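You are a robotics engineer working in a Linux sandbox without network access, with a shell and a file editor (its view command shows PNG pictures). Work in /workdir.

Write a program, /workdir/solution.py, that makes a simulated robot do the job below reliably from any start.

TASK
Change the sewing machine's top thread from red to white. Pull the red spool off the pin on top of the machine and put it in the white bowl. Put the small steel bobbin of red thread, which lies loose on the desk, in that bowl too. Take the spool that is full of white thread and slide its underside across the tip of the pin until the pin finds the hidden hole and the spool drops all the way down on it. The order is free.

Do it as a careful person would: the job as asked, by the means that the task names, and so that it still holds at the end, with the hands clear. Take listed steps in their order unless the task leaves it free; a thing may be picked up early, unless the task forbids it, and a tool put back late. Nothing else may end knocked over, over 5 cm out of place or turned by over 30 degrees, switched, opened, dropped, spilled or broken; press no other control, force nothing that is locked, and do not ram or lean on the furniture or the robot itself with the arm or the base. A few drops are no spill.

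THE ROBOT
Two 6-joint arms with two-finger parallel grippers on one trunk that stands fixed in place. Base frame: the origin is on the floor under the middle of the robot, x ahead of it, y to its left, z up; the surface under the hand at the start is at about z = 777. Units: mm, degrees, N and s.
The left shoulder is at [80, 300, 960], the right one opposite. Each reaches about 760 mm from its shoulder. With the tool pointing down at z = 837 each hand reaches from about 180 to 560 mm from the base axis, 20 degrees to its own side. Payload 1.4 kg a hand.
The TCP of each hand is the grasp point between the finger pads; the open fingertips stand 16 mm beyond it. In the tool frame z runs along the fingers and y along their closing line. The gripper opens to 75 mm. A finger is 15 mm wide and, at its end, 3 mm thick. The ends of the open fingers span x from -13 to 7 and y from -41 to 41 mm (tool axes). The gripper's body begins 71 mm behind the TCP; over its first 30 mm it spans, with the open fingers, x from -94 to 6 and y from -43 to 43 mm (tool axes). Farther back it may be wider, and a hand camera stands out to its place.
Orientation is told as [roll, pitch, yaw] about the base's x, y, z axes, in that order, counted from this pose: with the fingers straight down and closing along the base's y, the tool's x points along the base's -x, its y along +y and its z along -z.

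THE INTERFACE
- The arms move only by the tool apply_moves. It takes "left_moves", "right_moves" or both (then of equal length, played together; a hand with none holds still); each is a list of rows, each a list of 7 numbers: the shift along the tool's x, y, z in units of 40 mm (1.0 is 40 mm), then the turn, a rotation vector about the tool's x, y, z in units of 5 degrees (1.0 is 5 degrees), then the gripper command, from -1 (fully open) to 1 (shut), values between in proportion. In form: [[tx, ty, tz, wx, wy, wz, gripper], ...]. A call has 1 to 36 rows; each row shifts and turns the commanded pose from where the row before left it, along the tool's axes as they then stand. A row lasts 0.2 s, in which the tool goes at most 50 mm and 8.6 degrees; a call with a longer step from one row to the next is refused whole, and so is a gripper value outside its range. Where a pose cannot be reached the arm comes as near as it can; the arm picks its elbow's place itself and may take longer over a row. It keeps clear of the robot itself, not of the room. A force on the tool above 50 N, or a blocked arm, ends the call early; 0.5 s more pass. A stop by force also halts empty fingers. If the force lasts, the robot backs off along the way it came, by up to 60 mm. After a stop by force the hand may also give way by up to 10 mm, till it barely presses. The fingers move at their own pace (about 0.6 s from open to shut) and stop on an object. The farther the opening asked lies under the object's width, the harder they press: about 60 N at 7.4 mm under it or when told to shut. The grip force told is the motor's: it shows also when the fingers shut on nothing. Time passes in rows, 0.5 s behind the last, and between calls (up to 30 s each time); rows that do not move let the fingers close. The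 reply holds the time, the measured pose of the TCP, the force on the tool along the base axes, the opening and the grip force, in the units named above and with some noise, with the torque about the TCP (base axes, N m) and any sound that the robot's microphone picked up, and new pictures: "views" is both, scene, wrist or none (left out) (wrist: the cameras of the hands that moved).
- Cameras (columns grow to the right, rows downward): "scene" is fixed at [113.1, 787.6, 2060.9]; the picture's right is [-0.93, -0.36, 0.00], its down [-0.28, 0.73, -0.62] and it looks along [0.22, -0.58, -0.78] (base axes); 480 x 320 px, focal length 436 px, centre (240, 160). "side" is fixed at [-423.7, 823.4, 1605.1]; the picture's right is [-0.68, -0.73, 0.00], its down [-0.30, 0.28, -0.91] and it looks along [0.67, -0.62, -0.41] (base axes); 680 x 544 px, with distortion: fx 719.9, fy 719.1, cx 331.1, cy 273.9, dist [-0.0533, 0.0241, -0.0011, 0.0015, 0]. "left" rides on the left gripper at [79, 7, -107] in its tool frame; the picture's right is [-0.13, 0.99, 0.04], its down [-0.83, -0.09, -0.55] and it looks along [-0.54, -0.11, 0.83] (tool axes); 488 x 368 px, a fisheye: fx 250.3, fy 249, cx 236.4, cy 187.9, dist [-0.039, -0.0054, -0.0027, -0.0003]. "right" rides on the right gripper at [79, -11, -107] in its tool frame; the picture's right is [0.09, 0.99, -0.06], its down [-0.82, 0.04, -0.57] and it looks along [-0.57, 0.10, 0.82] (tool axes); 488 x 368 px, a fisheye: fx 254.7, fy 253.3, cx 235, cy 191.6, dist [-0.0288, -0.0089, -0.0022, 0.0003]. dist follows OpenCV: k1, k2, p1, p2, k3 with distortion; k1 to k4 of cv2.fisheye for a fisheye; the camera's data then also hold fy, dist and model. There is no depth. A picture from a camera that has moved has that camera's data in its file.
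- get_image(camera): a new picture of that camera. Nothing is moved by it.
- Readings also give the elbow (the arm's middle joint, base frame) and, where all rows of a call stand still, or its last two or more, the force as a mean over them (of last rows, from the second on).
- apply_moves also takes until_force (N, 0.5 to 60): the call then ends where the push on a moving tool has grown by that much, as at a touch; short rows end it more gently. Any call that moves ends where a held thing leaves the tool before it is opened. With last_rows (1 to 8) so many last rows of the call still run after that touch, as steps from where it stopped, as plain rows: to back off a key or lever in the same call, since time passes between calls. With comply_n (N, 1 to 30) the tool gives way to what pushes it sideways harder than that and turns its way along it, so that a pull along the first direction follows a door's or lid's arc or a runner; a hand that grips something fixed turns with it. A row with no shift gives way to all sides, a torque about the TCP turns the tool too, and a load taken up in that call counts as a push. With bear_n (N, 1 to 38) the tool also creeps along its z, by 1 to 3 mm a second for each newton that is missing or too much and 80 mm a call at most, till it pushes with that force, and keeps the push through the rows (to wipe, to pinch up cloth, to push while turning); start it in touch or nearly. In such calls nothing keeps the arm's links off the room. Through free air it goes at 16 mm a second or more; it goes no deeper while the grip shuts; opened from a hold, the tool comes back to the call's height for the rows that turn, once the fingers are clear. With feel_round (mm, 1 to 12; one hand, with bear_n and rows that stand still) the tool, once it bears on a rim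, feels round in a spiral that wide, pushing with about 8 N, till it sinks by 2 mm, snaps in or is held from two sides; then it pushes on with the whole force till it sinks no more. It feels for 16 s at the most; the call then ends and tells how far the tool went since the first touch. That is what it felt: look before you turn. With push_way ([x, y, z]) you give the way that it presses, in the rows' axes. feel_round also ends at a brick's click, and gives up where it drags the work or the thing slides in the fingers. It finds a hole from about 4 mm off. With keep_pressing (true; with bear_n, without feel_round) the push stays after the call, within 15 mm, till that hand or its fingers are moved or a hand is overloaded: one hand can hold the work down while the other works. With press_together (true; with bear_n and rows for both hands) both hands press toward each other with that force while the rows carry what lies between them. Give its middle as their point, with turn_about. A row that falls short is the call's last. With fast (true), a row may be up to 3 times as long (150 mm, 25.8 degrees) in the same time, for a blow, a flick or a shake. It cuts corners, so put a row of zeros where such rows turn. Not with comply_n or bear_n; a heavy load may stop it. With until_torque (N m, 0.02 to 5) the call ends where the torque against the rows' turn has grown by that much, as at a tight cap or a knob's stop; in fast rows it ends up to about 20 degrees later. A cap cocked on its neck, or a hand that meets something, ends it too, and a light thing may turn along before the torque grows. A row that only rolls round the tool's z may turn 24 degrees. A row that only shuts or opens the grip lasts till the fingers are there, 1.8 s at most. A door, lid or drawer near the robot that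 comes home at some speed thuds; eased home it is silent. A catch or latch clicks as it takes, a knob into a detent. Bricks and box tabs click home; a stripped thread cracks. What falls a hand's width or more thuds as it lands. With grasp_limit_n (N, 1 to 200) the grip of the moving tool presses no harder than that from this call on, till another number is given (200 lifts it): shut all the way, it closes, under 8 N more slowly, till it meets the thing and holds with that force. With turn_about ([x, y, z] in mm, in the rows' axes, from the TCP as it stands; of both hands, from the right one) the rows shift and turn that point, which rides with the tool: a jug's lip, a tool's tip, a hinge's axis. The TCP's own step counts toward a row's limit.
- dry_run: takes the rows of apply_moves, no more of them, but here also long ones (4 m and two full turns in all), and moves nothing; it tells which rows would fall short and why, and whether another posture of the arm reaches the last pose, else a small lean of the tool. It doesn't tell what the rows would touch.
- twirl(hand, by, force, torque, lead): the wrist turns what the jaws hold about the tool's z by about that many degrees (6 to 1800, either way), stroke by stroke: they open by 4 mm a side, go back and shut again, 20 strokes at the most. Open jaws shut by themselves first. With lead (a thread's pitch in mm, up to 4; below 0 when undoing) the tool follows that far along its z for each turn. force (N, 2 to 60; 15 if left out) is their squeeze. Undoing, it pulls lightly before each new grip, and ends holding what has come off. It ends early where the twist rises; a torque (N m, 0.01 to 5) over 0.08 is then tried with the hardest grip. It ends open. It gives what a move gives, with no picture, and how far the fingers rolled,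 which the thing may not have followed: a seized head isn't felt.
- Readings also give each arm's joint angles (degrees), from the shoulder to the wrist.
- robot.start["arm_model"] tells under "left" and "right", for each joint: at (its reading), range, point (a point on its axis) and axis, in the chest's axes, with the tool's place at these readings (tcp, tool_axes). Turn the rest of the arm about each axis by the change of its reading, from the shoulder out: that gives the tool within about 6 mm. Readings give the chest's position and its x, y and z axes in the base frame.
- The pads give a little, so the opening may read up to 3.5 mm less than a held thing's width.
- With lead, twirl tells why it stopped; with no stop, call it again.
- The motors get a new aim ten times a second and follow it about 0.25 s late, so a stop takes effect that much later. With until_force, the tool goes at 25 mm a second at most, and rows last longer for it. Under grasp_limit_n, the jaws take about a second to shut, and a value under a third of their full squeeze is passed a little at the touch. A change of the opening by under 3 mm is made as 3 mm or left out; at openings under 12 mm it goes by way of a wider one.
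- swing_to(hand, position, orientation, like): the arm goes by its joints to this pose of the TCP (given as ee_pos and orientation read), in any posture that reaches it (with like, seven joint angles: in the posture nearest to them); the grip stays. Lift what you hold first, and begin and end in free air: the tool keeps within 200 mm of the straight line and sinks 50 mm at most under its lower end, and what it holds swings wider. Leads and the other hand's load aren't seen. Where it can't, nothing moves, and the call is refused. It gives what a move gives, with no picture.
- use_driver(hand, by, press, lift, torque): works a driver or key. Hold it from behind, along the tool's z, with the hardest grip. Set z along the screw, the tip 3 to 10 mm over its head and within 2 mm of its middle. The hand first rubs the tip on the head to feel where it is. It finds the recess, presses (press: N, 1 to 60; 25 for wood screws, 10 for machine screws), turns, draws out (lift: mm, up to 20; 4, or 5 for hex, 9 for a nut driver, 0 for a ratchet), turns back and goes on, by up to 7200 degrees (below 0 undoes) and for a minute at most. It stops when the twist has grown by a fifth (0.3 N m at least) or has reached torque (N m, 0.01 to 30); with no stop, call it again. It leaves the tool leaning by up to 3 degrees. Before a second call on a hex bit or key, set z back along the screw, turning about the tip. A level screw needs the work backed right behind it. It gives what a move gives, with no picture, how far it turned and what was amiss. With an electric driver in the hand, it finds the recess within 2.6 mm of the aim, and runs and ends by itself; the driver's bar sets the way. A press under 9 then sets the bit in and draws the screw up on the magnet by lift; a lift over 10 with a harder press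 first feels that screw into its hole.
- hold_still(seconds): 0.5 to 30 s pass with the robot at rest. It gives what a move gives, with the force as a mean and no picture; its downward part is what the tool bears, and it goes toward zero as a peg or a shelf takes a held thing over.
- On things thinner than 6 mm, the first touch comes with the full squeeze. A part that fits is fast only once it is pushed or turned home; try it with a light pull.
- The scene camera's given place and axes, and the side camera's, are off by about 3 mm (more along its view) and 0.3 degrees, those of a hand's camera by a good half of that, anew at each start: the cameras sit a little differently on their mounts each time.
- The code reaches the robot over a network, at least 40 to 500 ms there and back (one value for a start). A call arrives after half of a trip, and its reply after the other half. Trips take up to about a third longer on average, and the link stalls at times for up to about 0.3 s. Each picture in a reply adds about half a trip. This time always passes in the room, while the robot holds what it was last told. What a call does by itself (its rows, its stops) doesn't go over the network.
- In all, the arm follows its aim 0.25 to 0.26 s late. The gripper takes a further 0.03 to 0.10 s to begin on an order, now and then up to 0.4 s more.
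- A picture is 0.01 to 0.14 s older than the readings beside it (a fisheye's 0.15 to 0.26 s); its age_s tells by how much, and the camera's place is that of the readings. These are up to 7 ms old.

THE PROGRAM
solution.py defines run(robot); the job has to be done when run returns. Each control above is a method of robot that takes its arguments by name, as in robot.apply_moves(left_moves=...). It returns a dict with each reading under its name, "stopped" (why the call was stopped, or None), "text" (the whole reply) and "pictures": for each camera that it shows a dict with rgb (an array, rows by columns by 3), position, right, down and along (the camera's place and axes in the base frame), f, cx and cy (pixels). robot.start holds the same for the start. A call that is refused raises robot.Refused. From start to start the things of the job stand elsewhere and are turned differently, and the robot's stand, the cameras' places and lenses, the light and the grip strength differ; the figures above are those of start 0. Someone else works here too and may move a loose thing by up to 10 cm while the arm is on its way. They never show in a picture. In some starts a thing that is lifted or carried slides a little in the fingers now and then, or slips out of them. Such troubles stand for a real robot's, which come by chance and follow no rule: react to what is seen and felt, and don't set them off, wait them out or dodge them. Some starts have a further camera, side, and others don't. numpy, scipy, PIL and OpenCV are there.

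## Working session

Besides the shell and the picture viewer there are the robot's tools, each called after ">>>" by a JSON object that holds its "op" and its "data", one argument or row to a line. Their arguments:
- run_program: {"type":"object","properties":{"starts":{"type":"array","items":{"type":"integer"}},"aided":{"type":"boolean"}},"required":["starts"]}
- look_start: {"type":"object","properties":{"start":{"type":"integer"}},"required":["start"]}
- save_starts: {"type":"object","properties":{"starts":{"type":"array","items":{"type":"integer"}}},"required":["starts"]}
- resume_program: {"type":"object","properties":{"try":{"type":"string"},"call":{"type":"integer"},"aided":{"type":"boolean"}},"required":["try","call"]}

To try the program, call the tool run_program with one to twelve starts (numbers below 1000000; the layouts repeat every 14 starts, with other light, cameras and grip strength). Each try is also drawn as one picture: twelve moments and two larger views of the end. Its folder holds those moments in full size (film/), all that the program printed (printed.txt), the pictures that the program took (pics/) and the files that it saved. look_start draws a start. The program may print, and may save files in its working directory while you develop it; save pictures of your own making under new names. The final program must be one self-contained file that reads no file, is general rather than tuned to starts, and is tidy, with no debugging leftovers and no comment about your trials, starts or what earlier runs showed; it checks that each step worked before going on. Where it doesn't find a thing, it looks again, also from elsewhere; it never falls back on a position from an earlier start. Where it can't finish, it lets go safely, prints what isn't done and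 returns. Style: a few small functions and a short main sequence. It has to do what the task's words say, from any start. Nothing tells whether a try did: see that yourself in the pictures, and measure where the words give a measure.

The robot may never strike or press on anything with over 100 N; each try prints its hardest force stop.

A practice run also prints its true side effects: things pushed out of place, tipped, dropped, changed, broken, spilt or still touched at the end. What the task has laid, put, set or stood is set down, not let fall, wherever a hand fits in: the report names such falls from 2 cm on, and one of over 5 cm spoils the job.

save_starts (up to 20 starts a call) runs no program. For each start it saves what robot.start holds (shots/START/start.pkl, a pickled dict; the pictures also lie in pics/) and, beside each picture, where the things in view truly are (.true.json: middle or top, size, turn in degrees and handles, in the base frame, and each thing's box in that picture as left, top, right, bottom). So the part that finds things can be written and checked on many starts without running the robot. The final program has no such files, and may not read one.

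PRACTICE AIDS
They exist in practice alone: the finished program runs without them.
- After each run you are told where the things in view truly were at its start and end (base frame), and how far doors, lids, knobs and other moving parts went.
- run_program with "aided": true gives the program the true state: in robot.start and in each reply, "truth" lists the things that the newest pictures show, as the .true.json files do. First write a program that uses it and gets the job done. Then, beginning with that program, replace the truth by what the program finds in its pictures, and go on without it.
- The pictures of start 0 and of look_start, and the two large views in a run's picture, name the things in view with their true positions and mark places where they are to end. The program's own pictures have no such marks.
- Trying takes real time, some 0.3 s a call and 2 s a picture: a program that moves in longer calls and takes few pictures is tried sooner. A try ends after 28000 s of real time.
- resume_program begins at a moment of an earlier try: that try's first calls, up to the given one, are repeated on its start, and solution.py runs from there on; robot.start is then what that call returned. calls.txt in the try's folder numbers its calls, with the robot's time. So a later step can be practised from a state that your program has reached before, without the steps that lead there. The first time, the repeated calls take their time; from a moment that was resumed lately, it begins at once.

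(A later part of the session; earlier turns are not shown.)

>>> {"op": "run_program", "data": {
  "starts": [28,32,35,41],
  "aided": true
}}

```text
start 28: the program ran to its end; ended at 559 s after 266 calls; force stops 0; side effects: none; picture: runs/023_start28/film.png
truly, at the start (base frame, mm): red thread spool middle [607.0, 18.0, 1099.0], turned -2.0 degrees; button bowl middle [505.0, -251.0, 799.0], turned -78.0 degrees; red bobbin middle [454.0, -43.0, 783.0], turned 15.0 degrees; white thread spool middle [459.0, 370.0, 803.0], turned 83.0 degrees; spool pin top [607.0, 18.0, 1073.0], turned -2.0 degrees; bobbin cover middle [534.0, 286.0, 853.0], slid to 0.0 (shut 0.0, open 33.0); start button middle [543.0, 288.0, 954.0], slid to -0.0 (shut 0.0, open 3.0); soft tape measure middle [329.0, 401.0, 778.0], its own corners [[316.0, -379.0, 778.0], [358.0, 1180.0, 778.0], [341.0, 1180.0, 778.0], [299.0, -379.0, 778.0]], 100% lying open; reverse button middle [543.0, 288.0, 995.0], slid to -0.0 (shut 0.0, open 3.0); needle bar middle [608.0, 282.0, 921.0], slid to 0.1 (shut 0.0, open 29.0); presser foot middle [622.0, 283.0, 887.0], slid to 8.3 (shut 0.0, open 8.0); presser foot lever middle [623.0, 205.0, 957.0], turned to 38.0 degrees (shut 0.0, open 38.0); blue test strip middle [477.0, 533.0, 778.0], its own corners [[396.0, 480.0, 778.0], [562.0, 491.0, 778.0], [558.0, 584.0, 778.0], [392.0, 573.0, 778.0]], 100% lying open; sewing machine middle [600.0, 144.0, 951.0], turned -92.0 degrees; speed slider middle [502.0, 42.0, 824.0], slid to 0.0 (shut 0.0, open 42.0); sewing machine power switch middle [560.0, -59.0, 808.0], slid to 0.0 (shut 0.0, open 10.0)
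truly, at the end (base frame, mm): red thread spool middle [510.0, -244.0, 797.0], turned -131.0 degrees; button bowl middle [505.0, -251.0, 799.0], turned -78.0 degrees; red bobbin middle [508.0, -273.0, 790.0], turned -34.0 degrees; white thread spool middle [606.0, 19.0, 1099.0], turned 44.0 degrees; spool pin top [607.0, 18.0, 1073.0], turned -2.0 degrees; reverse button middle [543.0, 288.0, 995.0], slid to -0.0 (shut 0.0, open 3.0); start button middle [543.0, 288.0, 954.0], slid to -0.0 (shut 0.0, open 3.0); needle bar middle [608.0, 282.0, 921.0], slid to 0.1 (shut 0.0, open 29.0); bobbin cover middle [534.0, 286.0, 853.0], slid to 0.0 (shut 0.0, open 33.0); presser foot middle [622.0, 283.0, 887.0], slid to 8.3 (shut 0.0, open 8.0); soft tape measure middle [329.0, 401.0, 778.0], its own corners [[316.0, -379.0, 778.0], [358.0, 1180.0, 778.0], [341.0, 1180.0, 778.0], [299.0, -379.0, 778.0]], 100% lying open; sewing machine middle [600.0, 144.0, 951.0], turned -92.0 degrees; hand wheel middle [595.0, -73.0, 1014.0], turned to -0.0 degrees (shut 0.0, open 360.0); stitch pattern dial middle [517.0, 14.0, 998.0], turned to -35.0 degrees (shut -35.0, open 35.0); blue test strip middle [477.0, 533.0, 778.0], its own corners [[396.0, 480.0, 778.0], [562.0, 491.0, 778.0], [558.0, 584.0, 778.0], [392.0, 573.0, 778.0]], 100% lying open; stitch length dial middle [517.0, 14.0, 917.0], turned to -20.0 degrees (shut -60.0, open 60.0)
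truly, parts that move: bobbin cover slides from 0 (shut) to 33 (open) mm: 0 at the start, 0 to 0 on the way, 0 at the end; start button slides from 0 (shut) to 3 (open) mm: -0 at the start, -0 to -0 on the way, -0 at the end; reverse button slides from 0 (shut) to 3 (open) mm: -0 at the start, -0 to -0 on the way, -0 at the end; needle bar slides from 0 (shut) to 29 (open) mm: 0.1 at the start, 0.1 to 0.1 on the way, 0.1 at the end; presser foot slides from 0 (shut) to 8 (open) mm: 8.3 at the start, 8.3 to 8.3 on the way, 8.3 at the end; presser foot lever turns from 0 (shut) to 38 (open) degrees: 38 at the start, 38 to 38 on the way, 38 at the end; speed slider slides from 0 (shut) to 42 (open) mm: 0 at the start, 0 to 0 on the way, 0 at the end; sewing machine power switch slides from 0 (shut) to 10 (open) mm: 0 at the start, 0 to 0 on the way, 0 at the end
Trouble with the bobbin: injected
Trouble with the red spool: injected
Trouble with the white spool: injected

start 32: the program ran to its end; ended at 900 s after 500 calls; force stops 0; side effects: none; picture: runs/023_start32/film.png
truly, at the start (base frame, mm): red thread spool middle [546.0, -567.0, 1135.0], turned -47.0 degrees; button bowl middle [239.0, -714.0, 825.0], turned 89.0 degrees; red bobbin middle [365.0, -557.0, 809.0], turned 43.0 degrees; white thread spool middle [563.0, -311.0, 829.0], turned 86.0 degrees; spool pin top [546.0, -567.0, 1108.0], turned -47.0 degrees; speed slider middle [487.0, -473.0, 851.0], slid to 0.0 (shut 0.0, open 43.0); stitch length dial middle [477.0, -504.0, 947.0], turned to -20.0 degrees (shut -60.0, open 60.0); stitch pattern dial middle [477.0, -504.0, 1030.0], turned to -35.0 degrees (shut -35.0, open 35.0); bobbin cover middle [688.0, -318.0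, 881.0], slid to 0.0 (shut 0.0, open 34.0); sewing machine middle [632.0, -470.0, 982.0], turned -137.0 degrees; sewing machine power switch middle [455.0, -588.0, 835.0], slid to 0.0 (shut 0.0, open 11.0); start button middle [696.0, -323.0, 985.0], slid to -0.0 (shut 0.0, open 3.0); soft tape measure middle [622.0, -84.0, 803.0], its own corners [[43.0, -644.0, 803.0], [1212.0, 463.0, 803.0], [1200.0, 475.0, 803.0], [31.0, -631.0, 803.0]], 100% lying open; reverse button middle [696.0, -323.0, 1028.0], slid to -0.0 (shut 0.0, open 3.0); presser foot lever middle [694.0, -441.0, 988.0], turned to 38.0 degrees (shut 0.0, open 38.0); needle bar middle [740.0, -375.0, 951.0], slid to 0.1 (shut 0.0, open 30.0)
truly, at the end (base frame, mm): red thread spool middle [250.0, -708.0, 823.0], turned -153.0 degrees; button bowl middle [239.0, -714.0, 825.0], turned 89.0 degrees; red bobbin middle [227.0, -726.0, 821.0], turned 57.0 degrees; white thread spool middle [263.0, -493.0, 816.0], turned -132.0 degrees; spool pin top [566.0, -585.0, 1108.0], turned -41.0 degrees; stitch pattern dial middle [491.0, -529.0, 1030.0], turned to -35.0 degrees (shut -35.0, open 35.0); stitch length dial middle [491.0, -529.0, 947.0], turned to -20.0 degrees (shut -60.0, open 60.0); hand wheel middle [496.0, -649.0, 1047.0], turned to 41.2 degrees (shut 0.0, open 360.0); reverse button middle [694.0, -330.0, 1028.0], slid to -0.0 (shut 0.0, open 3.0); sewing machine middle [644.0, -481.0, 982.0], turned -131.0 degrees; speed slider middle [499.0, -497.0, 851.0], slid to 0.0 (shut 0.0, open 43.0); start button middle [694.0, -330.0, 985.0], slid to -0.0 (shut 0.0, open 3.0); presser foot lever middle [702.0, -447.0, 988.0], turned to 38.0 degrees (shut 0.0, open 38.0); bobbin cover middle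 [686.0, -325.0, 881.0], slid to 0.0 (shut 0.0, open 34.0); sewing machine power switch middle [478.0, -614.0, 835.0], slid to 0.0 (shut 0.0, open 11.0); needle bar middle [742.0, -377.0, 948.0], slid to 3.8 (shut 0.0, open 30.0)
truly, parts that move: speed slider slides from 0 (shut) to 43 (open) mm: 0 at the start, 0 to 0 on the way, 0 at the end; stitch length dial turns from -60 (shut) to 60 (open) degrees: -20 at the start, -20 to -20 on the way, -20 at the end; stitch pattern dial turns from -35 (shut) to 35 (open) degrees: -35 at the start, -35 to -35 on the way, -35 at the end; bobbin cover slides from 0 (shut) to 34 (open) mm: 0 at the start, 0 to 0 on the way, 0 at the end; sewing machine power switch slides from 0 (shut) to 11 (open) mm: 0 at the start, 0 to 0 on the way, 0 at the end; start button slides from 0 (shut) to 3 (open) mm: -0 at the start, -0 to -0 on the way, -0 at the end; reverse button slides from 0 (shut) to 3 (open) mm: -0 at the start, -0 to -0 on the way, -0 at the end; presser foot lever turns from 0 (shut) to 38 (open) degrees: 38 at the start, 38 to 38 on the way, 38 at the end
Trouble with the bobbin: injected
Trouble with the bobbin: no hand reaches there
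Trouble with the bobbin: no hand reaches there
Trouble with the bobbin: no clear way for the right arm
Trouble with the bobbin: the bobbin is no longer there
Trouble with the red spool: the red spool is not in the right hand
Trouble with the red spool: injected
Trouble with the white spool: injected
Trouble with the white spool: the pin has not found the hole
Trouble with the white spool: the pin has not found the hole
Trouble with the white spool: the pin has not found the hole
Trouble with the white spool: the pin has not found the hole
Trouble with the white spool: the pin has not found the hole
Not done: the white spool is not seen on the pin.

start 35: the program ran to its end; ended at 620 s after 276 calls; force stops 0; side effects: none; picture: runs/023_start35/film.png
truly, at the start (base frame, mm): red thread spool middle [614.0, 80.0, 1007.0], turned 2.0 degrees; button bowl middle [505.0, -96.0, 734.0], turned -135.0 degrees; red bobbin middle [466.0, 145.0, 720.0], turned 66.0 degrees; white thread spool middle [436.0, 219.0, 738.0], turned -157.0 degrees; spool pin top [614.0, 80.0, 984.0], turned 2.0 degrees; start button middle [540.0, 320.0, 875.0], slid to -0.0 (shut 0.0, open 3.0); reverse button middle [540.0, 320.0, 913.0], slid to -0.0 (shut 0.0, open 3.0); bobbin cover middle [532.0, 318.0, 784.0], slid to 0.0 (shut 0.0, open 30.0); needle bar middle [599.0, 319.0, 846.0], slid to 0.1 (shut 0.0, open 26.0); soft tape measure middle [339.0, 410.0, 715.0], its own corners [[372.0, -297.0, 715.0], [321.0, 1117.0, 715.0], [306.0, 1117.0, 715.0], [357.0, -298.0, 715.0]], 100% lying open; presser foot middle [611.0, 321.0, 814.0], slid to 7.5 (shut 0.0, open 8.0); sewing machine middle [600.0, 193.0, 873.0], turned -88.0 degrees; stitch pattern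 dial middle [532.0, 70.0, 915.0], turned to -35.0 degrees (shut -35.0, open 35.0); stitch length dial middle [532.0, 70.0, 842.0], turned to -20.0 degrees (shut -60.0, open 60.0); speed slider middle [517.0, 95.0, 757.0], slid to 0.0 (shut 0.0, open 38.0); blue test strip middle [466.0, 538.0, 715.0], its own corners [[396.0, 486.0, 715.0], [545.0, 505.0, 715.0], [536.0, 589.0, 715.0], [386.0, 570.0, 715.0]], 100% lying open
truly, at the end (base frame, mm): red thread spool middle [499.0, -100.0, 733.0], turned -63.0 degrees; button bowl middle [505.0, -96.0, 734.0], turned -135.0 degrees; red bobbin middle [526.0, -84.0, 731.0], turned 116.0 degrees; white thread spool middle [614.0, 80.0, 1007.0], turned -178.0 degrees; spool pin top [614.0, 80.0, 984.0], turned 2.0 degrees; reverse button middle [540.0, 320.0, 913.0], slid to -0.0 (shut 0.0, open 3.0); start button middle [540.0, 320.0, 875.0], slid to -0.0 (shut 0.0, open 3.0); needle bar middle [599.0, 319.0, 846.0], slid to 0.1 (shut 0.0, open 26.0); bobbin cover middle [532.0, 318.0, 784.0], slid to 0.0 (shut 0.0, open 30.0); stitch pattern dial middle [532.0, 70.0, 915.0], turned to -35.0 degrees (shut -35.0, open 35.0); presser foot middle [611.0, 321.0, 814.0], slid to 7.5 (shut 0.0, open 8.0); sewing machine middle [600.0, 193.0, 873.0], turned -88.0 degrees; soft tape measure middle [339.0, 410.0, 715.0], its own corners [[372.0, -297.0, 715.0], [321.0, 1117.0, 715.0], [306.0, 1117.0, 715.0], [357.0, -298.0, 715.0]], 100% lying open; stitch length dial middle [532.0, 70.0, 842.0], turned to -20.0 degrees (shut -60.0, open 60.0)
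truly, parts that move: start button slides from 0 (shut) to 3 (open) mm: -0 at the start, -0 to -0 on the way, -0 at the end; reverse button slides from 0 (shut) to 3 (open) mm: -0 at the start, -0 to -0 on the way, -0 at the end; bobbin cover slides from 0 (shut) to 30 (open) mm: 0 at the start, 0 to 0 on the way, 0 at the end; needle bar slides from 0 (shut) to 26 (open) mm: 0.1 at the start, 0.1 to 0.1 on the way, 0.1 at the end; presser foot slides from 0 (shut) to 8 (open) mm: 7.5 at the start, 7.5 to 7.5 on the way, 7.5 at the end; stitch pattern dial turns from -35 (shut) to 35 (open) degrees: -35 at the start, -35 to -35 on the way, -35 at the end; stitch length dial turns from -60 (shut) to 60 (open) degrees: -20 at the start, -20 to -20 on the way, -20 at the end; speed slider slides from 0 (shut) to 38 (open) mm: 0 at the start, 0 to 0 on the way, 0 at the end
Trouble with the bobbin: injected
Trouble with the red spool: injected
Trouble with the white spool: injected

start 41: the program ran to its end; ended at 631 s after 327 calls; force stops 0; side effects: none; picture: runs/023_start41/film.png
truly, at the start (base frame, mm): red thread spool middle [762.0, -191.0, 1121.0], turned -7.0 degrees; button bowl middle [604.0, -430.0, 813.0], turned 46.0 degrees; red bobbin middle [552.0, -130.0, 797.0], turned 111.0 degrees; white thread spool middle [625.0, -77.0, 817.0], turned 94.0 degrees; spool pin top [762.0, -191.0, 1094.0], turned -7.0 degrees; soft tape measure middle [513.0, 224.0, 791.0], its own corners [[428.0, -570.0, 791.0], [615.0, 1017.0, 791.0], [598.0, 1019.0, 791.0], [411.0, -568.0, 791.0]], 100% lying open; stitch length dial middle [669.0, -188.0, 934.0], turned to -20.0 degrees (shut -60.0, open 60.0); speed slider middle [657.0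, -158.0, 838.0], slid to 0.0 (shut 0.0, open 43.0); blue test strip middle [677.0, 346.0, 791.0], its own corners [[589.0, 300.0, 791.0], [760.0, 295.0, 791.0], [764.0, 390.0, 791.0], [594.0, 395.0, 791.0]], 100% lying open; stitch pattern dial middle [669.0, -188.0, 1016.0], turned to -35.0 degrees (shut -35.0, open 35.0); hand wheel middle [741.0, -284.0, 1033.0], turned to 0.0 degrees (shut 0.0, open 360.0); bobbin cover middle [713.0, 88.0, 868.0], slid to 0.0 (shut 0.0, open 34.0); start button middle [722.0, 89.0, 972.0], slid to -0.0 (shut 0.0, open 3.0); reverse button middle [722.0, 89.0, 1014.0], slid to -0.0 (shut 0.0, open 3.0); sewing machine middle [767.0, -63.0, 969.0], turned -97.0 degrees
truly, at the end (base frame, mm): red thread spool middle [598.0, -437.0, 811.0], turned 60.0 degrees; button bowl middle [604.0, -430.0, 813.0], turned 46.0 degrees; red bobbin middle [626.0, -422.0, 804.0], turned 65.0 degrees; white thread spool middle [782.0, -207.0, 1121.0], turned 158.0 degrees; spool pin top [762.0, -191.0, 1094.0], turned -7.0 degrees; stitch pattern dial middle [669.0, -188.0, 1016.0], turned to -35.0 degrees (shut -35.0, open 35.0); hand wheel middle [741.0, -284.0, 1033.0], turned to 0.0 degrees (shut 0.0, open 360.0); stitch length dial middle [669.0, -188.0, 934.0], turned to -20.0 degrees (shut -60.0, open 60.0); soft tape measure middle [513.0, 224.0, 791.0], its own corners [[428.0, -570.0, 791.0], [615.0, 1017.0, 791.0], [598.0, 1019.0, 791.0], [411.0, -568.0, 791.0]], 100% lying open; speed slider middle [657.0, -158.0, 838.0], slid to 0.0 (shut 0.0, open 43.0); sewing machine power switch middle [707.0, -266.0, 822.0], slid to 0.0 (shut 0.0, open 11.0)
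truly, parts that move: stitch length dial turns from -60 (shut) to 60 (open) degrees: -20 at the start, -20 to -20 on the way, -20 at the end; speed slider slides from 0 (shut) to 43 (open) mm: 0 at the start, 0 to 0 on the way, 0 at the end; stitch pattern dial turns from -35 (shut) to 35 (open) degrees: -35 at the start, -35 to -35 on the way, -35 at the end; hand wheel turns from 0 (shut) to 360 (open) degrees: 0 at the start, 0 to 0 on the way, 0 at the end; bobbin cover slides from 0 (shut) to 34 (open) mm: 0 at the start, 0 to 0 on the way, 0 at the end; start button slides from 0 (shut) to 3 (open) mm: -0 at the start, -0 to -0 on the way, -0 at the end; reverse button slides from 0 (shut) to 3 (open) mm: -0 at the start, -0 to -0 on the way, -0 at the end; sewing machine power switch slides from 0 (shut) to 11 (open) mm: 0 at the start, 0 to 0 on the way, 0 at the end
Trouble with the bobbin: injected
Trouble with the red spool: injected
Trouble with the white spool: injected
Trouble with the white spool: no hand reaches there
Trouble with the white spool: no hand reaches there
Not done: the white spool is not seen on the pin.
```

```bash
cd /workdir && wc -l src/*.py && ls dev && cat dev/INJECT
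```

```text
  267 src/a_vision.py
  179 src/b_arm.py
  571 src/c_job.py
 1017 total
INJECT
__pycache__
all_left.png
all_right.png
all_scene.png
all_side.png
build.sh
cam.py
col.py
crop.py
ed.py
exp_slide.py
fing.py
fiterr.py
geo.py
harness.py
kin.py
main.py
old_main.py
over.py
pnp0.py
s.png
s2.png
sheet.py
show.sh
slides.py
stub.py
summ.py
t_cal.py
t_cal2.py
t_cal3.py
t_cube.py
t_desk.py
t_edge.py
t_hard.py
t_hold.py
t_lag.py
t_m2.py
t_m3.py
t_m4.py
t_machine.py
t_paint.py
t_plan.py
t_tex.py
t_vp.py
t_yaw.py
worst.py
bobbin,red spool,white spool
```

```bash
cd /workdir && cat src/a_vision.py
```

```text
"""Change a sewing machine's top thread from red to white.

Units are mm and degrees. A pose is a 4x4 matrix; most functions also take stacks of them.
Shapes are given at their nominal size and are multiplied by the measured scale.
"""
from dataclasses import dataclass

import cv2
import numpy as np
from numpy.linalg import inv, norm
from scipy.optimize import least_squares
from scipy.spatial.transform import Rotation

RNG = np.random.default_rng(0)
X, Y, Z = np.eye(3)


class Trouble(Exception):
    """A step did not work."""


# ---------------------------------------------------------------- geometry

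def unit(vectors):
    return vectors / (norm(vectors, axis=-1, keepdims=True) + 1e-9)


def ramp(values, low, high):
    return np.clip((values - low) / (high - low), 0, 1)


def grid(*ranges):
    """All combinations of the ranges, one in each row."""
    return np.stack(np.meshgrid(*ranges, indexing="ij"), -1).reshape(-1, len(ranges)).astype(float)


def shift(offsets):
    poses = np.tile(np.eye(4), np.shape(offsets)[:-1] + (1, 1))
    poses[..., :3, 3] = offsets
    return poses


def turn(axis, degrees):
    matrices = Rotation.from_rotvec(np.outer(degrees, axis), degrees=True).as_matrix()
    poses = np.tile(np.eye(4), np.shape(degrees) + (1, 1))
    poses[..., :3, :3] = matrices.reshape(np.shape(degrees) + (3, 3))
    return poses


def rise(heights):
    return shift(np.multiply.outer(heights, Z))


def origin(poses):
    return poses[..., :3, 3]


def placed(poses, points):
    """Rows of points, carried from the poses' own axes into the outer ones."""
    return points @ np.swapaxes(poses[..., :3, :3], -1, -2) + poses[..., None, :3, 3]


def rated(score, crowd):
    return np.concatenate([score(crowd[first:first + 2000]) for first in range(0, len(crowd), 2000)])


def maximise(score, guess, spread, samples=300, rounds=30):
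    """The best score within guess +- spread and where it lies: a random scan, then evolution."""
    low, high = np.subtract(guess, spread), np.add(guess, spread)
    crowd = RNG.uniform(low, high, (samples, len(spread)))
    crowd[0] = guess
    marks = rated(score, crowd)
    for _ in range(rounds):
        best = np.argsort(-marks)[:25]
        a, b, c = crowd[RNG.choice(best, (3, 50))]
        young = np.clip(a + 0.7 * (b - c), low, high)
        crowd, marks = np.vstack([crowd[best], young]), np.r_[marks[best], score(young)]
    return marks.max(), crowd[marks.argmax()]


def best_of(findings):
    return max(findings, key=lambda finding: finding[0])


def scan(score, guesses, spread):
    """The best score around the most promising of many guesses, and where it lies."""
    marks, findings = rated(score, guesses), []
    for _ in range(6):
        guess = guesses[marks.argmax()]
        marks[np.all(abs(guesses - guess) < np.multiply(spread, 0.8), 1)] = -np.inf
        findings.append(maximise(score, guess, spread))
    return best_of(findings)


# ---------------------------------------------------------------- pictures

PALE, REDDISH, DARK = np.diag([4.0, 3.0, 3.0])
TINTS = np.float32([(-1, 0, 1), (1, -1, 0), (-1 / 3, -1 / 3, -1 / 3)]).T
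WHITE, GREEN, RED, WOOD = range(4)


def sample(image, pixels):
    """The image at these pixels; not a number outside it."""
    rows = np.float32(pixels - 0.5).reshape(len(pixels), -1, 2)
    values = cv2.remap(image, rows, None, cv2.INTER_LINEAR, borderValue=[np.nan] * 3)
    return values.reshape(pixels.shape[:-1] + (3,))


class View:
    """A picture with its camera. Its tints tell how pale, reddish and dark each pixel is."""

    def __init__(self, picture, correction=np.eye(4)):
        pose = shift(picture["position"])
        pose[:3, :3] = np.transpose([picture[axis] for axis in ("right", "down", "along")])
        self.pose, self.picture = correction @ pose, picture
        rgb = np.float32(picture["rgb"])
        lowest = np.where(rgb.max(2) < 250, rgb.min(2), 0)
        white = np.median(rgb[lowest >= np.percentile(lowest, 95)], 0) + 1
        rgb = cv2.GaussianBlur(rgb, (0, 0), 0.7) * white.mean() / white + 20
        self.tints = np.log(rgb) @ TINTS
        self.contrasts = rgb / cv2.GaussianBlur(rgb, (0, 0), 6) @ TINTS

    def project(self, points):
        lens = self.picture
        local = (points - origin(self.pose)) @ self.pose[:3, :3]
        aside = np.hypot(local[..., 0], local[..., 1]) + 1e-9
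        radius, terms = np.arctan2(aside, local[..., 2]), list(lens.get("dist", []))
        if lens.get("model") != "fisheye":
            radius, terms = np.tan(np.minimum(radius, 1)), terms[:2]
        radius = np.minimum(radius, 1.5)
        radius *= np.polyval(terms[::-1] + [1], radius ** 2)
        focal = lens["f"], lens.get("fy", lens["f"])
        return local[..., :2] * (radius / aside)[..., None] * focal + (lens["cx"], lens["cy"])

    def shows(self, points):
        return np.isfinite(sample(self.tints, self.project(points))).all()

    def colours(self, points, colour):
        """How white, green, red or wooden these points look, from 0 to 1."""
        pale, reddish, dark = np.moveaxis(sample(self.tints, self.project(points)), -1, 0)
        green, red, wood = ramp(-reddish, 0.04, 0.14), ramp(reddish, 0.35, 0.6), ramp(-pale, 0.12, 0.35)
        return ((1 - green) * (1 - wood) * ramp(-dark, 4.4, 5.2), green, red, wood * (1 - ramp(reddish, 0.6, 0.7)))[colour]


# ---------------------------------------------------------------- the things

def loop(radii, angles, heights):
    """A closed line on a body of revolution, through five corners. Angle 0 faces the camera."""
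    radius, angle, height = (np.interp(np.linspace(0, 4, 33), range(5), np.broadcast_to(corners, 5))
                             for corners in (radii, np.radians(angles), heights))
    return np.c_[radius * np.cos(angle), radius * np.sin(angle), height]


def disc(radius, height):
    return loop(radius, [0, 90, 180, 270, 360], height)


def band(radius, half):
    return loop(radius, [86, -86, -86, 86, 86], np.multiply(half, [1, 1, -1, -1, 1]))


def outline(radius, half):
    return loop(radius, [86, 274, 274, 446, 446], np.multiply(half, [1, 1, -1, -1, 1]))


@dataclass(frozen=True, eq=False)
class Thing:
    """A body of revolution about its z; its patches are (border, how it differs from around)."""
    name: str
    radius: float
    half: float
    patches: tuple


RED_SPOOL = Thing("red spool", 13.5, 25.1, ((band(12.8, 22), REDDISH),))
GROOVES = [(band(13, 0.7) + (0, 0, height), 2 * DARK) for height in (-21.8, 21.8)]
WHITE_SPOOL = Thing("white spool", 13.5, 25.1, ((outline(13.1, 25.1), PALE), (disc(4, 25.1), DARK), *GROOVES))
BOBBIN = Thing("bobbin", 10.2, 5.8,
               ((disc(10.2, 5.8), PALE), (disc(3, 5.8), DARK), (band(9.3, 5), REDDISH)))
BOWL = Thing("bowl", 59.5, 20.7, ((disc(59.5, 20), PALE - DARK / 3),))
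PIN = Thing("pin", 2.5, 23, ((outline(2.5, 23), DARK),))


def likeness(view, thing, scale, poses, any_edge=0.3):
    """How well the picture shows the thing's borders at each pose, from 0 to 1."""
    to_eye, axes = origin(view.pose - poses), poses[:, :3, 2]
    axes = np.where(np.sum(axes * to_eye, 1, keepdims=True) < 0, -axes, axes)
    across = unit(np.cross(axes, to_eye))
    frames = scale * np.stack([np.cross(across, axes), across, axes], 1)
    total, weights = 0, 1e-9
    for border, contrast in thing.patches:
        pixels = view.project(origin(poses)[:, None] + border @ frames)
        middle, step = (pixels[:, 1:] + pixels[:, :-1]) / 2, np.diff(pixels, axis=1)
        inward, length = unit(step[..., ::-1] * [1, -1]), norm(step, axis=-1) + 1e-9
        change = sample(view.contrasts, middle + 1.3 * inward) - sample(view.contrasts, middle - 1.3 * inward)
        edge = np.nan_to_num(np.maximum(change @ contrast, 0) + np.minimum(2 * abs(change[..., 2]), any_edge))
        weight = np.sqrt(np.maximum(-np.sum(np.sum(middle * inward, -1) * length, 1), 0))
        total = total + weight * np.average(edge / (edge + 0.7), 1, length)
        weights = weights + weight
    return total / weights


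def fit(view, thing, scale, guess, spread, samples, any_edge=0.3):
    """Likeness and pose of the thing, sought along the guess's x, y, z and turned about its x and y."""
    def poses(steps):
        return guess @ shift(steps[..., :3]) @ turn(X, steps[..., 3]) @ turn(Y, steps[..., 4])

    def score(steps):
        return likeness(view, thing, scale, poses(steps), any_edge) - 0.02 * np.sum((steps / np.maximum(spread, 1)) ** 2, 1)

    mark, step = maximise(score, 0, spread, samples)
    return mark, poses(step)


# The machine's frame lies on the desk under the pin: x to its back, y to its needle end.
PIN_FOOT, PIN_LENGTH = 286, 46
SEAT_HEIGHT = PIN_FOOT + RED_SPOOL.half
DESK_HEIGHT = 750
MACHINE_BOXES = np.array([
    [(-94, -72, 0), (78, 308, 74)],       # bed
    [(-78, -66, 74), (55, 52, 268)],      # column
    [(-64, -60, 135), (48, 312, 284)],    # arm and head
    [(-75, 220, 74), (20, 312, 230)],     # needle and buttons
    [(-95, -32, 110), (-78, 16, 237)],    # dials
    [(-3, -3, 284), (3, 3, 332)],         # pin
    [(-50, -99, 189), (30, -66, 269)],    # hand wheel
    [(-108, -30, 35), (-97, 270, 76)]])   # slider and cover handle
MACHINE_PAINT = [  # points, the way they face, their colour
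    (grid([-52, 22], [-52, 50, 110, 170, 220, 272], [283]), Z, WHITE),
    (grid([-50, -32, -15, 2, 20], [291], [281]), Z, GREEN),
    (grid([-48, -12, 24], [300], [175, 220, 265]), Y, GREEN),
    (grid([-66], [228, 285], [205, 262]), -X, GREEN),
    (grid([-20, -5, 10], [-88], [258]), Z, GREEN),
    (grid([-22, 12], [-97], [215, 240]), -Y, GREEN),
    (grid([-90], [-16, 0], [135, 213]), -X, GREEN),
    (grid([0], [0], [296, 303, 310]), Z, RED),
    (grid([-78], range(-50, 230, 45), [74]), Z, WHITE),
    (grid([-108], range(-50, 300, 56), [0]), -X, WOOD),
    (grid([100], range(-50, 300, 68), [74]), Z, WOOD),
    (grid([-80, -30, 50], [-90], [0]), -Y, WOOD),
    (grid([-80, -10, 60], [325], [0]), Y, WOOD)]


def machine_likeness(views, frames, scales):
    """How well the machine's colours appear in the views for each frame and scale."""
    marks = 0
    for view in views:
        for points, facing, colour in MACHINE_PAINT:
            points = placed(frames, np.multiply.outer(scales, points))
            slant = np.einsum("npk,nk->np", unit(origin(view.pose) - points), frames[:, :3, :3] @ facing)
            agreement = (view.colours(points, colour) - 0.3) * (1 if colour in (WHITE, WOOD) else 2)
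            marks = marks + np.nansum(agreement * ramp(slant, 0, 0.15), 1)
    return marks


def find_machine(fixed, carried):
    """The machine's rough frame and scale: sought in all the views, then refined in those of the fixed cameras."""
    def unpack(steps):
        x, y, yaw, scale = steps.T
        middle = shift(np.c_[x, y, DESK_HEIGHT * scale]) @ turn(Z, yaw)
        return middle @ shift(np.outer(scale, -120 * Y)), scale

    coarse = grid(range(250, 950, 18), range(-750, 751, 18), range(-70, 71, 7), [0.93, 0.965, 1, 1.035, 1.07])
    _, rough = scan(lambda steps: machine_likeness(fixed + carried, *unpack(steps)), coarse, [40, 40, 10, 0.06])
    _, fine = maximise(lambda steps: machine_likeness(fixed, *unpack(steps)), rough, [30, 30, 10, 0.04])
    frames, scales = unpack(fine[None])
    return frames[0], scales[0]
```

```bash
cd /workdir && cat src/b_arm.py
```

```text
# ---------------------------------------------------------------- the arms

# A posture is the arm's azimuth, its wrist's place out and up from the shoulder, and three wrist angles.
UPPER_ARM, FOREARM, ELBOW_BEND, SHOULDER_OUT, WRIST_LINK = 264, 252.3, 13.75, 20, 73.9
WRIST_TO_TCP = np.array([44, 0, 166.8])
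REACH = UPPER_ARM + FOREARM - 0.7
WRIST_LIMITS = np.array([87.5, 87.5, 117.5])
FINGERTIP, OPEN, GRIP_FORCE, USUAL_LAG = 16, 52, 50, 8
POSTURE_MM = np.array([10, 1, 1, 5, 5, 5])
HAND_SPHERES = np.array([  # x, y, z in the tool's axes, and radius
    *[(x, side * y, z, radius) for side in (-1, 1) for x, y, z, radius in
      [(-4, 29, -14, 8), (-12, 30, -45, 17), (-40, 30, -55, 15), (-18, 26, -88, 26), (-72, 26, -88, 26)]],
    (-44, 0, -130, 35), (-44, 0, -180, 38), (40, 0, -122, 12)])
FOREARM_RADIUS, CAMERA_RADIUS, LOAD_RADIUS = 40, 17, 35
PLATFORM = np.array([[(-600, -800, -960), (85, 800, -100)]])


def pose_of(postures):
    azimuth, out, up, dip, swing, roll = np.moveaxis(postures, -1, 0)
    wrist = turn(Z, azimuth) @ shift(np.stack([out + SHOULDER_OUT, 0 * out, up], -1))
    return wrist @ turn(Y, dip) @ rise(WRIST_LINK) @ turn(X, swing) @ turn(Z, roll) @ shift(WRIST_TO_TCP)


def posture_of(poses):
    x, y, z = np.moveaxis(origin(poses @ shift(-WRIST_TO_TCP)), -1, 0)
    azimuth = np.degrees(np.arctan2(y, x))
    m = turn(Z, -azimuth) @ poses
    dip = np.arctan2(m[..., 0, 2], m[..., 2, 2]) % (2 * np.pi)
    swing, roll = -np.arcsin(np.clip(m[..., 1, 2], -1, 1)), np.arctan2(m[..., 1, 0], m[..., 1, 1])
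    out, up = np.hypot(x, y) - SHOULDER_OUT - WRIST_LINK * np.sin(dip), z - WRIST_LINK * np.cos(dip)
    return np.stack([azimuth, out, up, *np.degrees([dip, swing, roll])], -1)


def joints_of(postures):
    """For rows of postures: elbow and wrist as up + 1j * out, and the angles of the wrist's joints."""
    _, out, up, dip, swing, roll = postures.T
    wrist = up + 1j * out
    cosine = (UPPER_ARM ** 2 + abs(wrist) ** 2 - FOREARM ** 2) / (2 * UPPER_ARM * abs(wrist))
    elbow = UPPER_ARM * np.exp(1j * (np.angle(wrist) - np.arccos(np.clip(cosine, -1, 1))))
    return elbow, wrist, np.c_[dip - np.angle(wrist - elbow, deg=True) - ELBOW_BEND, swing, roll]


def keep_in_reach(postures):
    postures[:, 1:3] *= np.minimum(1, REACH / norm(postures[:, 1:3], axis=1, keepdims=True))
    angles = joints_of(postures)[2]
    postures[:, 3:] += np.clip(angles, -WRIST_LIMITS, WRIST_LIMITS) - angles


def arm_of(postures):
    """For rows of postures: how far they are from the arm's limits, and points along the forearm."""
    azimuth, out, _, dip, _, _ = postures.T
    elbow, wrist, angles = joints_of(postures)
    slack = np.min([2 * (REACH - 2.3 - abs(wrist)), out - 100, 3 * (100 - abs(azimuth)),
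                    *3 * (WRIST_LIMITS - (1.5, 7.5, 1.5) - abs(angles)).T], 0)
    motor = wrist + (WRIST_LINK - 66j) * np.exp(1j * np.radians(dip))
    forearm = np.c_[np.linspace(elbow, wrist, 5, axis=1), motor]
    points = np.stack([forearm.imag + SHOULDER_OUT, 0 * forearm.real, forearm.real], -1)
    return slack, placed(turn(Z, azimuth), points)


def box_distance(points, boxes):
    """From each point to the nearest of the boxes; below zero inside one."""
    nearest = np.inf
    for low, high in boxes:
        beyond = np.maximum(low - points, points - high)
        nearest = np.minimum(nearest, norm(np.maximum(beyond, 0), axis=-1) + np.minimum(beyond.max(-1), 0))
    return nearest


class Hand:
    """An arm with its gripper and camera. Root and error turn what it tells into where it truly is."""

    def __init__(self, robot, side):
        self.robot, self.side, self.reply = robot, side, robot.start
        outward = 1 if side == "left" else -1
        self.told_root = self.root = shift([60, 300 * outward, 960])
        self.rest = np.array([10 * outward, 150, 370, 130, 0, 0])
        self.error, self.aim, self.opening = np.zeros(6), self.told_posture(), OPEN
        self.load = self.hold = None
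        self.mount = inv(self.told_pose()) @ View(robot.start["pictures"][side]).pose
        self.spheres = np.vstack([HAND_SPHERES, np.r_[origin(self.mount @ rise(-12)), CAMERA_RADIUS]])

    def read(self, name):
        return np.array(self.reply[f"{self.side}_{name}"])

    def told_pose(self):
        roll, pitch, yaw = self.read("orientation")
        return shift(self.read("ee_pos")) @ turn(Z, yaw) @ turn(Y, pitch) @ turn(X, roll) @ turn(Y, 180)

    def told_posture(self):
        return posture_of(inv(self.told_root) @ self.told_pose())

    def posture(self):
        return self.told_posture() + self.error

    def pose(self):
        return self.root @ pose_of(self.posture())

    def posture_at(self, poses):
        return posture_of(inv(self.root) @ poses)

    def arm_axes(self):
        """Outward along the arm, to its left, and up."""
        return turn(Z, self.posture()[0])[:3, :3].T

    def lifted(self, poses, height):
        """The poses raised by height; at the end of the arm's reach they also tip up a little."""
        poses = rise(height) @ poses
        stretch = norm(self.posture_at(poses)[..., 1:3], axis=-1)
        return poses @ shift(30 * X) @ turn(Y, -np.clip((stretch - 500) / 4, 0, height / 5)) @ shift(-30 * X)

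    def view(self):
        picture = self.robot.get_image(camera=self.side)["pictures"][self.side]
        return View(picture, self.pose() @ inv(self.told_pose()))

    def play(self, rows, **options):
        """Play rows of shifts and turns; tells why the arm stopped early, if it did."""
        rows = np.c_[rows, np.full(len(rows), 1 - 2 * self.opening / 75)]
        for first in range(0, len(rows), 36):
            moves = {f"{self.side}_moves": rows[first:first + 36].tolist()}
            self.reply = self.robot.apply_moves(**moves, **options)
            if self.reply["stopped"]:
                self.aim = self.told_posture()
                return self.reply["stopped"]

    def follow(self, postures, pace=28):
        """Lead the arm's aim through the postures, about pace mm in each row."""
        stops = np.vstack([self.aim, np.subtract(postures, self.error)])
        lengths = np.r_[0, np.cumsum(norm(np.diff(stops, axis=0) * POSTURE_MM, axis=1))]
        marks = np.linspace(0, lengths[-1], int(lengths[-1] / pace) + 2)
        aims = np.transpose([np.interp(marks, lengths, column) for column in stops.T])
        keep_in_reach(aims[1:])
        steps = inv(pose_of(aims[:-1])) @ pose_of(aims[1:])
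        turns = Rotation.from_matrix(steps[:, :3, :3]).as_rotvec(degrees=True)
        self.aim = aims[-1]
        if stopped := self.play(np.c_[origin(steps) / 40, turns / 5]):
            raise Trouble(stopped)

    def fly(self, postures):
        """Follow a way through free air, where the arm's true aim is never far from the arm."""
        if self.lag() > 3 * USUAL_LAG:
            self.aim = self.told_posture()
        self.follow(postures)

    def nudge(self, change, pace):
        self.follow(self.aim + self.error + change, pace)

    def sway(self, way):
        """Swing the whole arm so many mm to its left; tells how far the hand went."""
        before = self.pose()
        self.nudge((np.degrees(way / norm(origin(before - self.root)[:2])), 0, 0, 0, 0, 0), pace=1 + abs(way) / 6)
        return self.distance(before)

    def move(self, target, within=2, corrections=4):
        """Go straight to a near pose, and aim beyond it by what the soft joints leave short."""
        self.follow(self.posture_at(target), pace=8)
        for enough in within + np.arange(corrections):
            if (miss := self.distance(target)) > enough and self.lag() < 2.5 * USUAL_LAG:
                self.nudge((self.posture_at(target) - self.posture()) * min(1, USUAL_LAG / miss), pace=4)

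    def reach(self, target, within):
        self.move(target, within)
        if self.distance(target) > within + 7:
            raise Trouble(f"the {self.side} hand does not get where it is sent")

    def distance(self, pose):
        return norm(origin(self.pose() - pose))

    def lag(self):
        return self.distance(self.root @ pose_of(self.aim + self.error))

    def grip(self, opening):
        """Open or shut the fingers, with the arm first relieved of any push."""
        if opening != self.opening:
            self.follow(self.posture(), pace=8)
            self.opening = opening
            self.play(np.zeros((3, 6)), grasp_limit_n=GRIP_FORCE)
```

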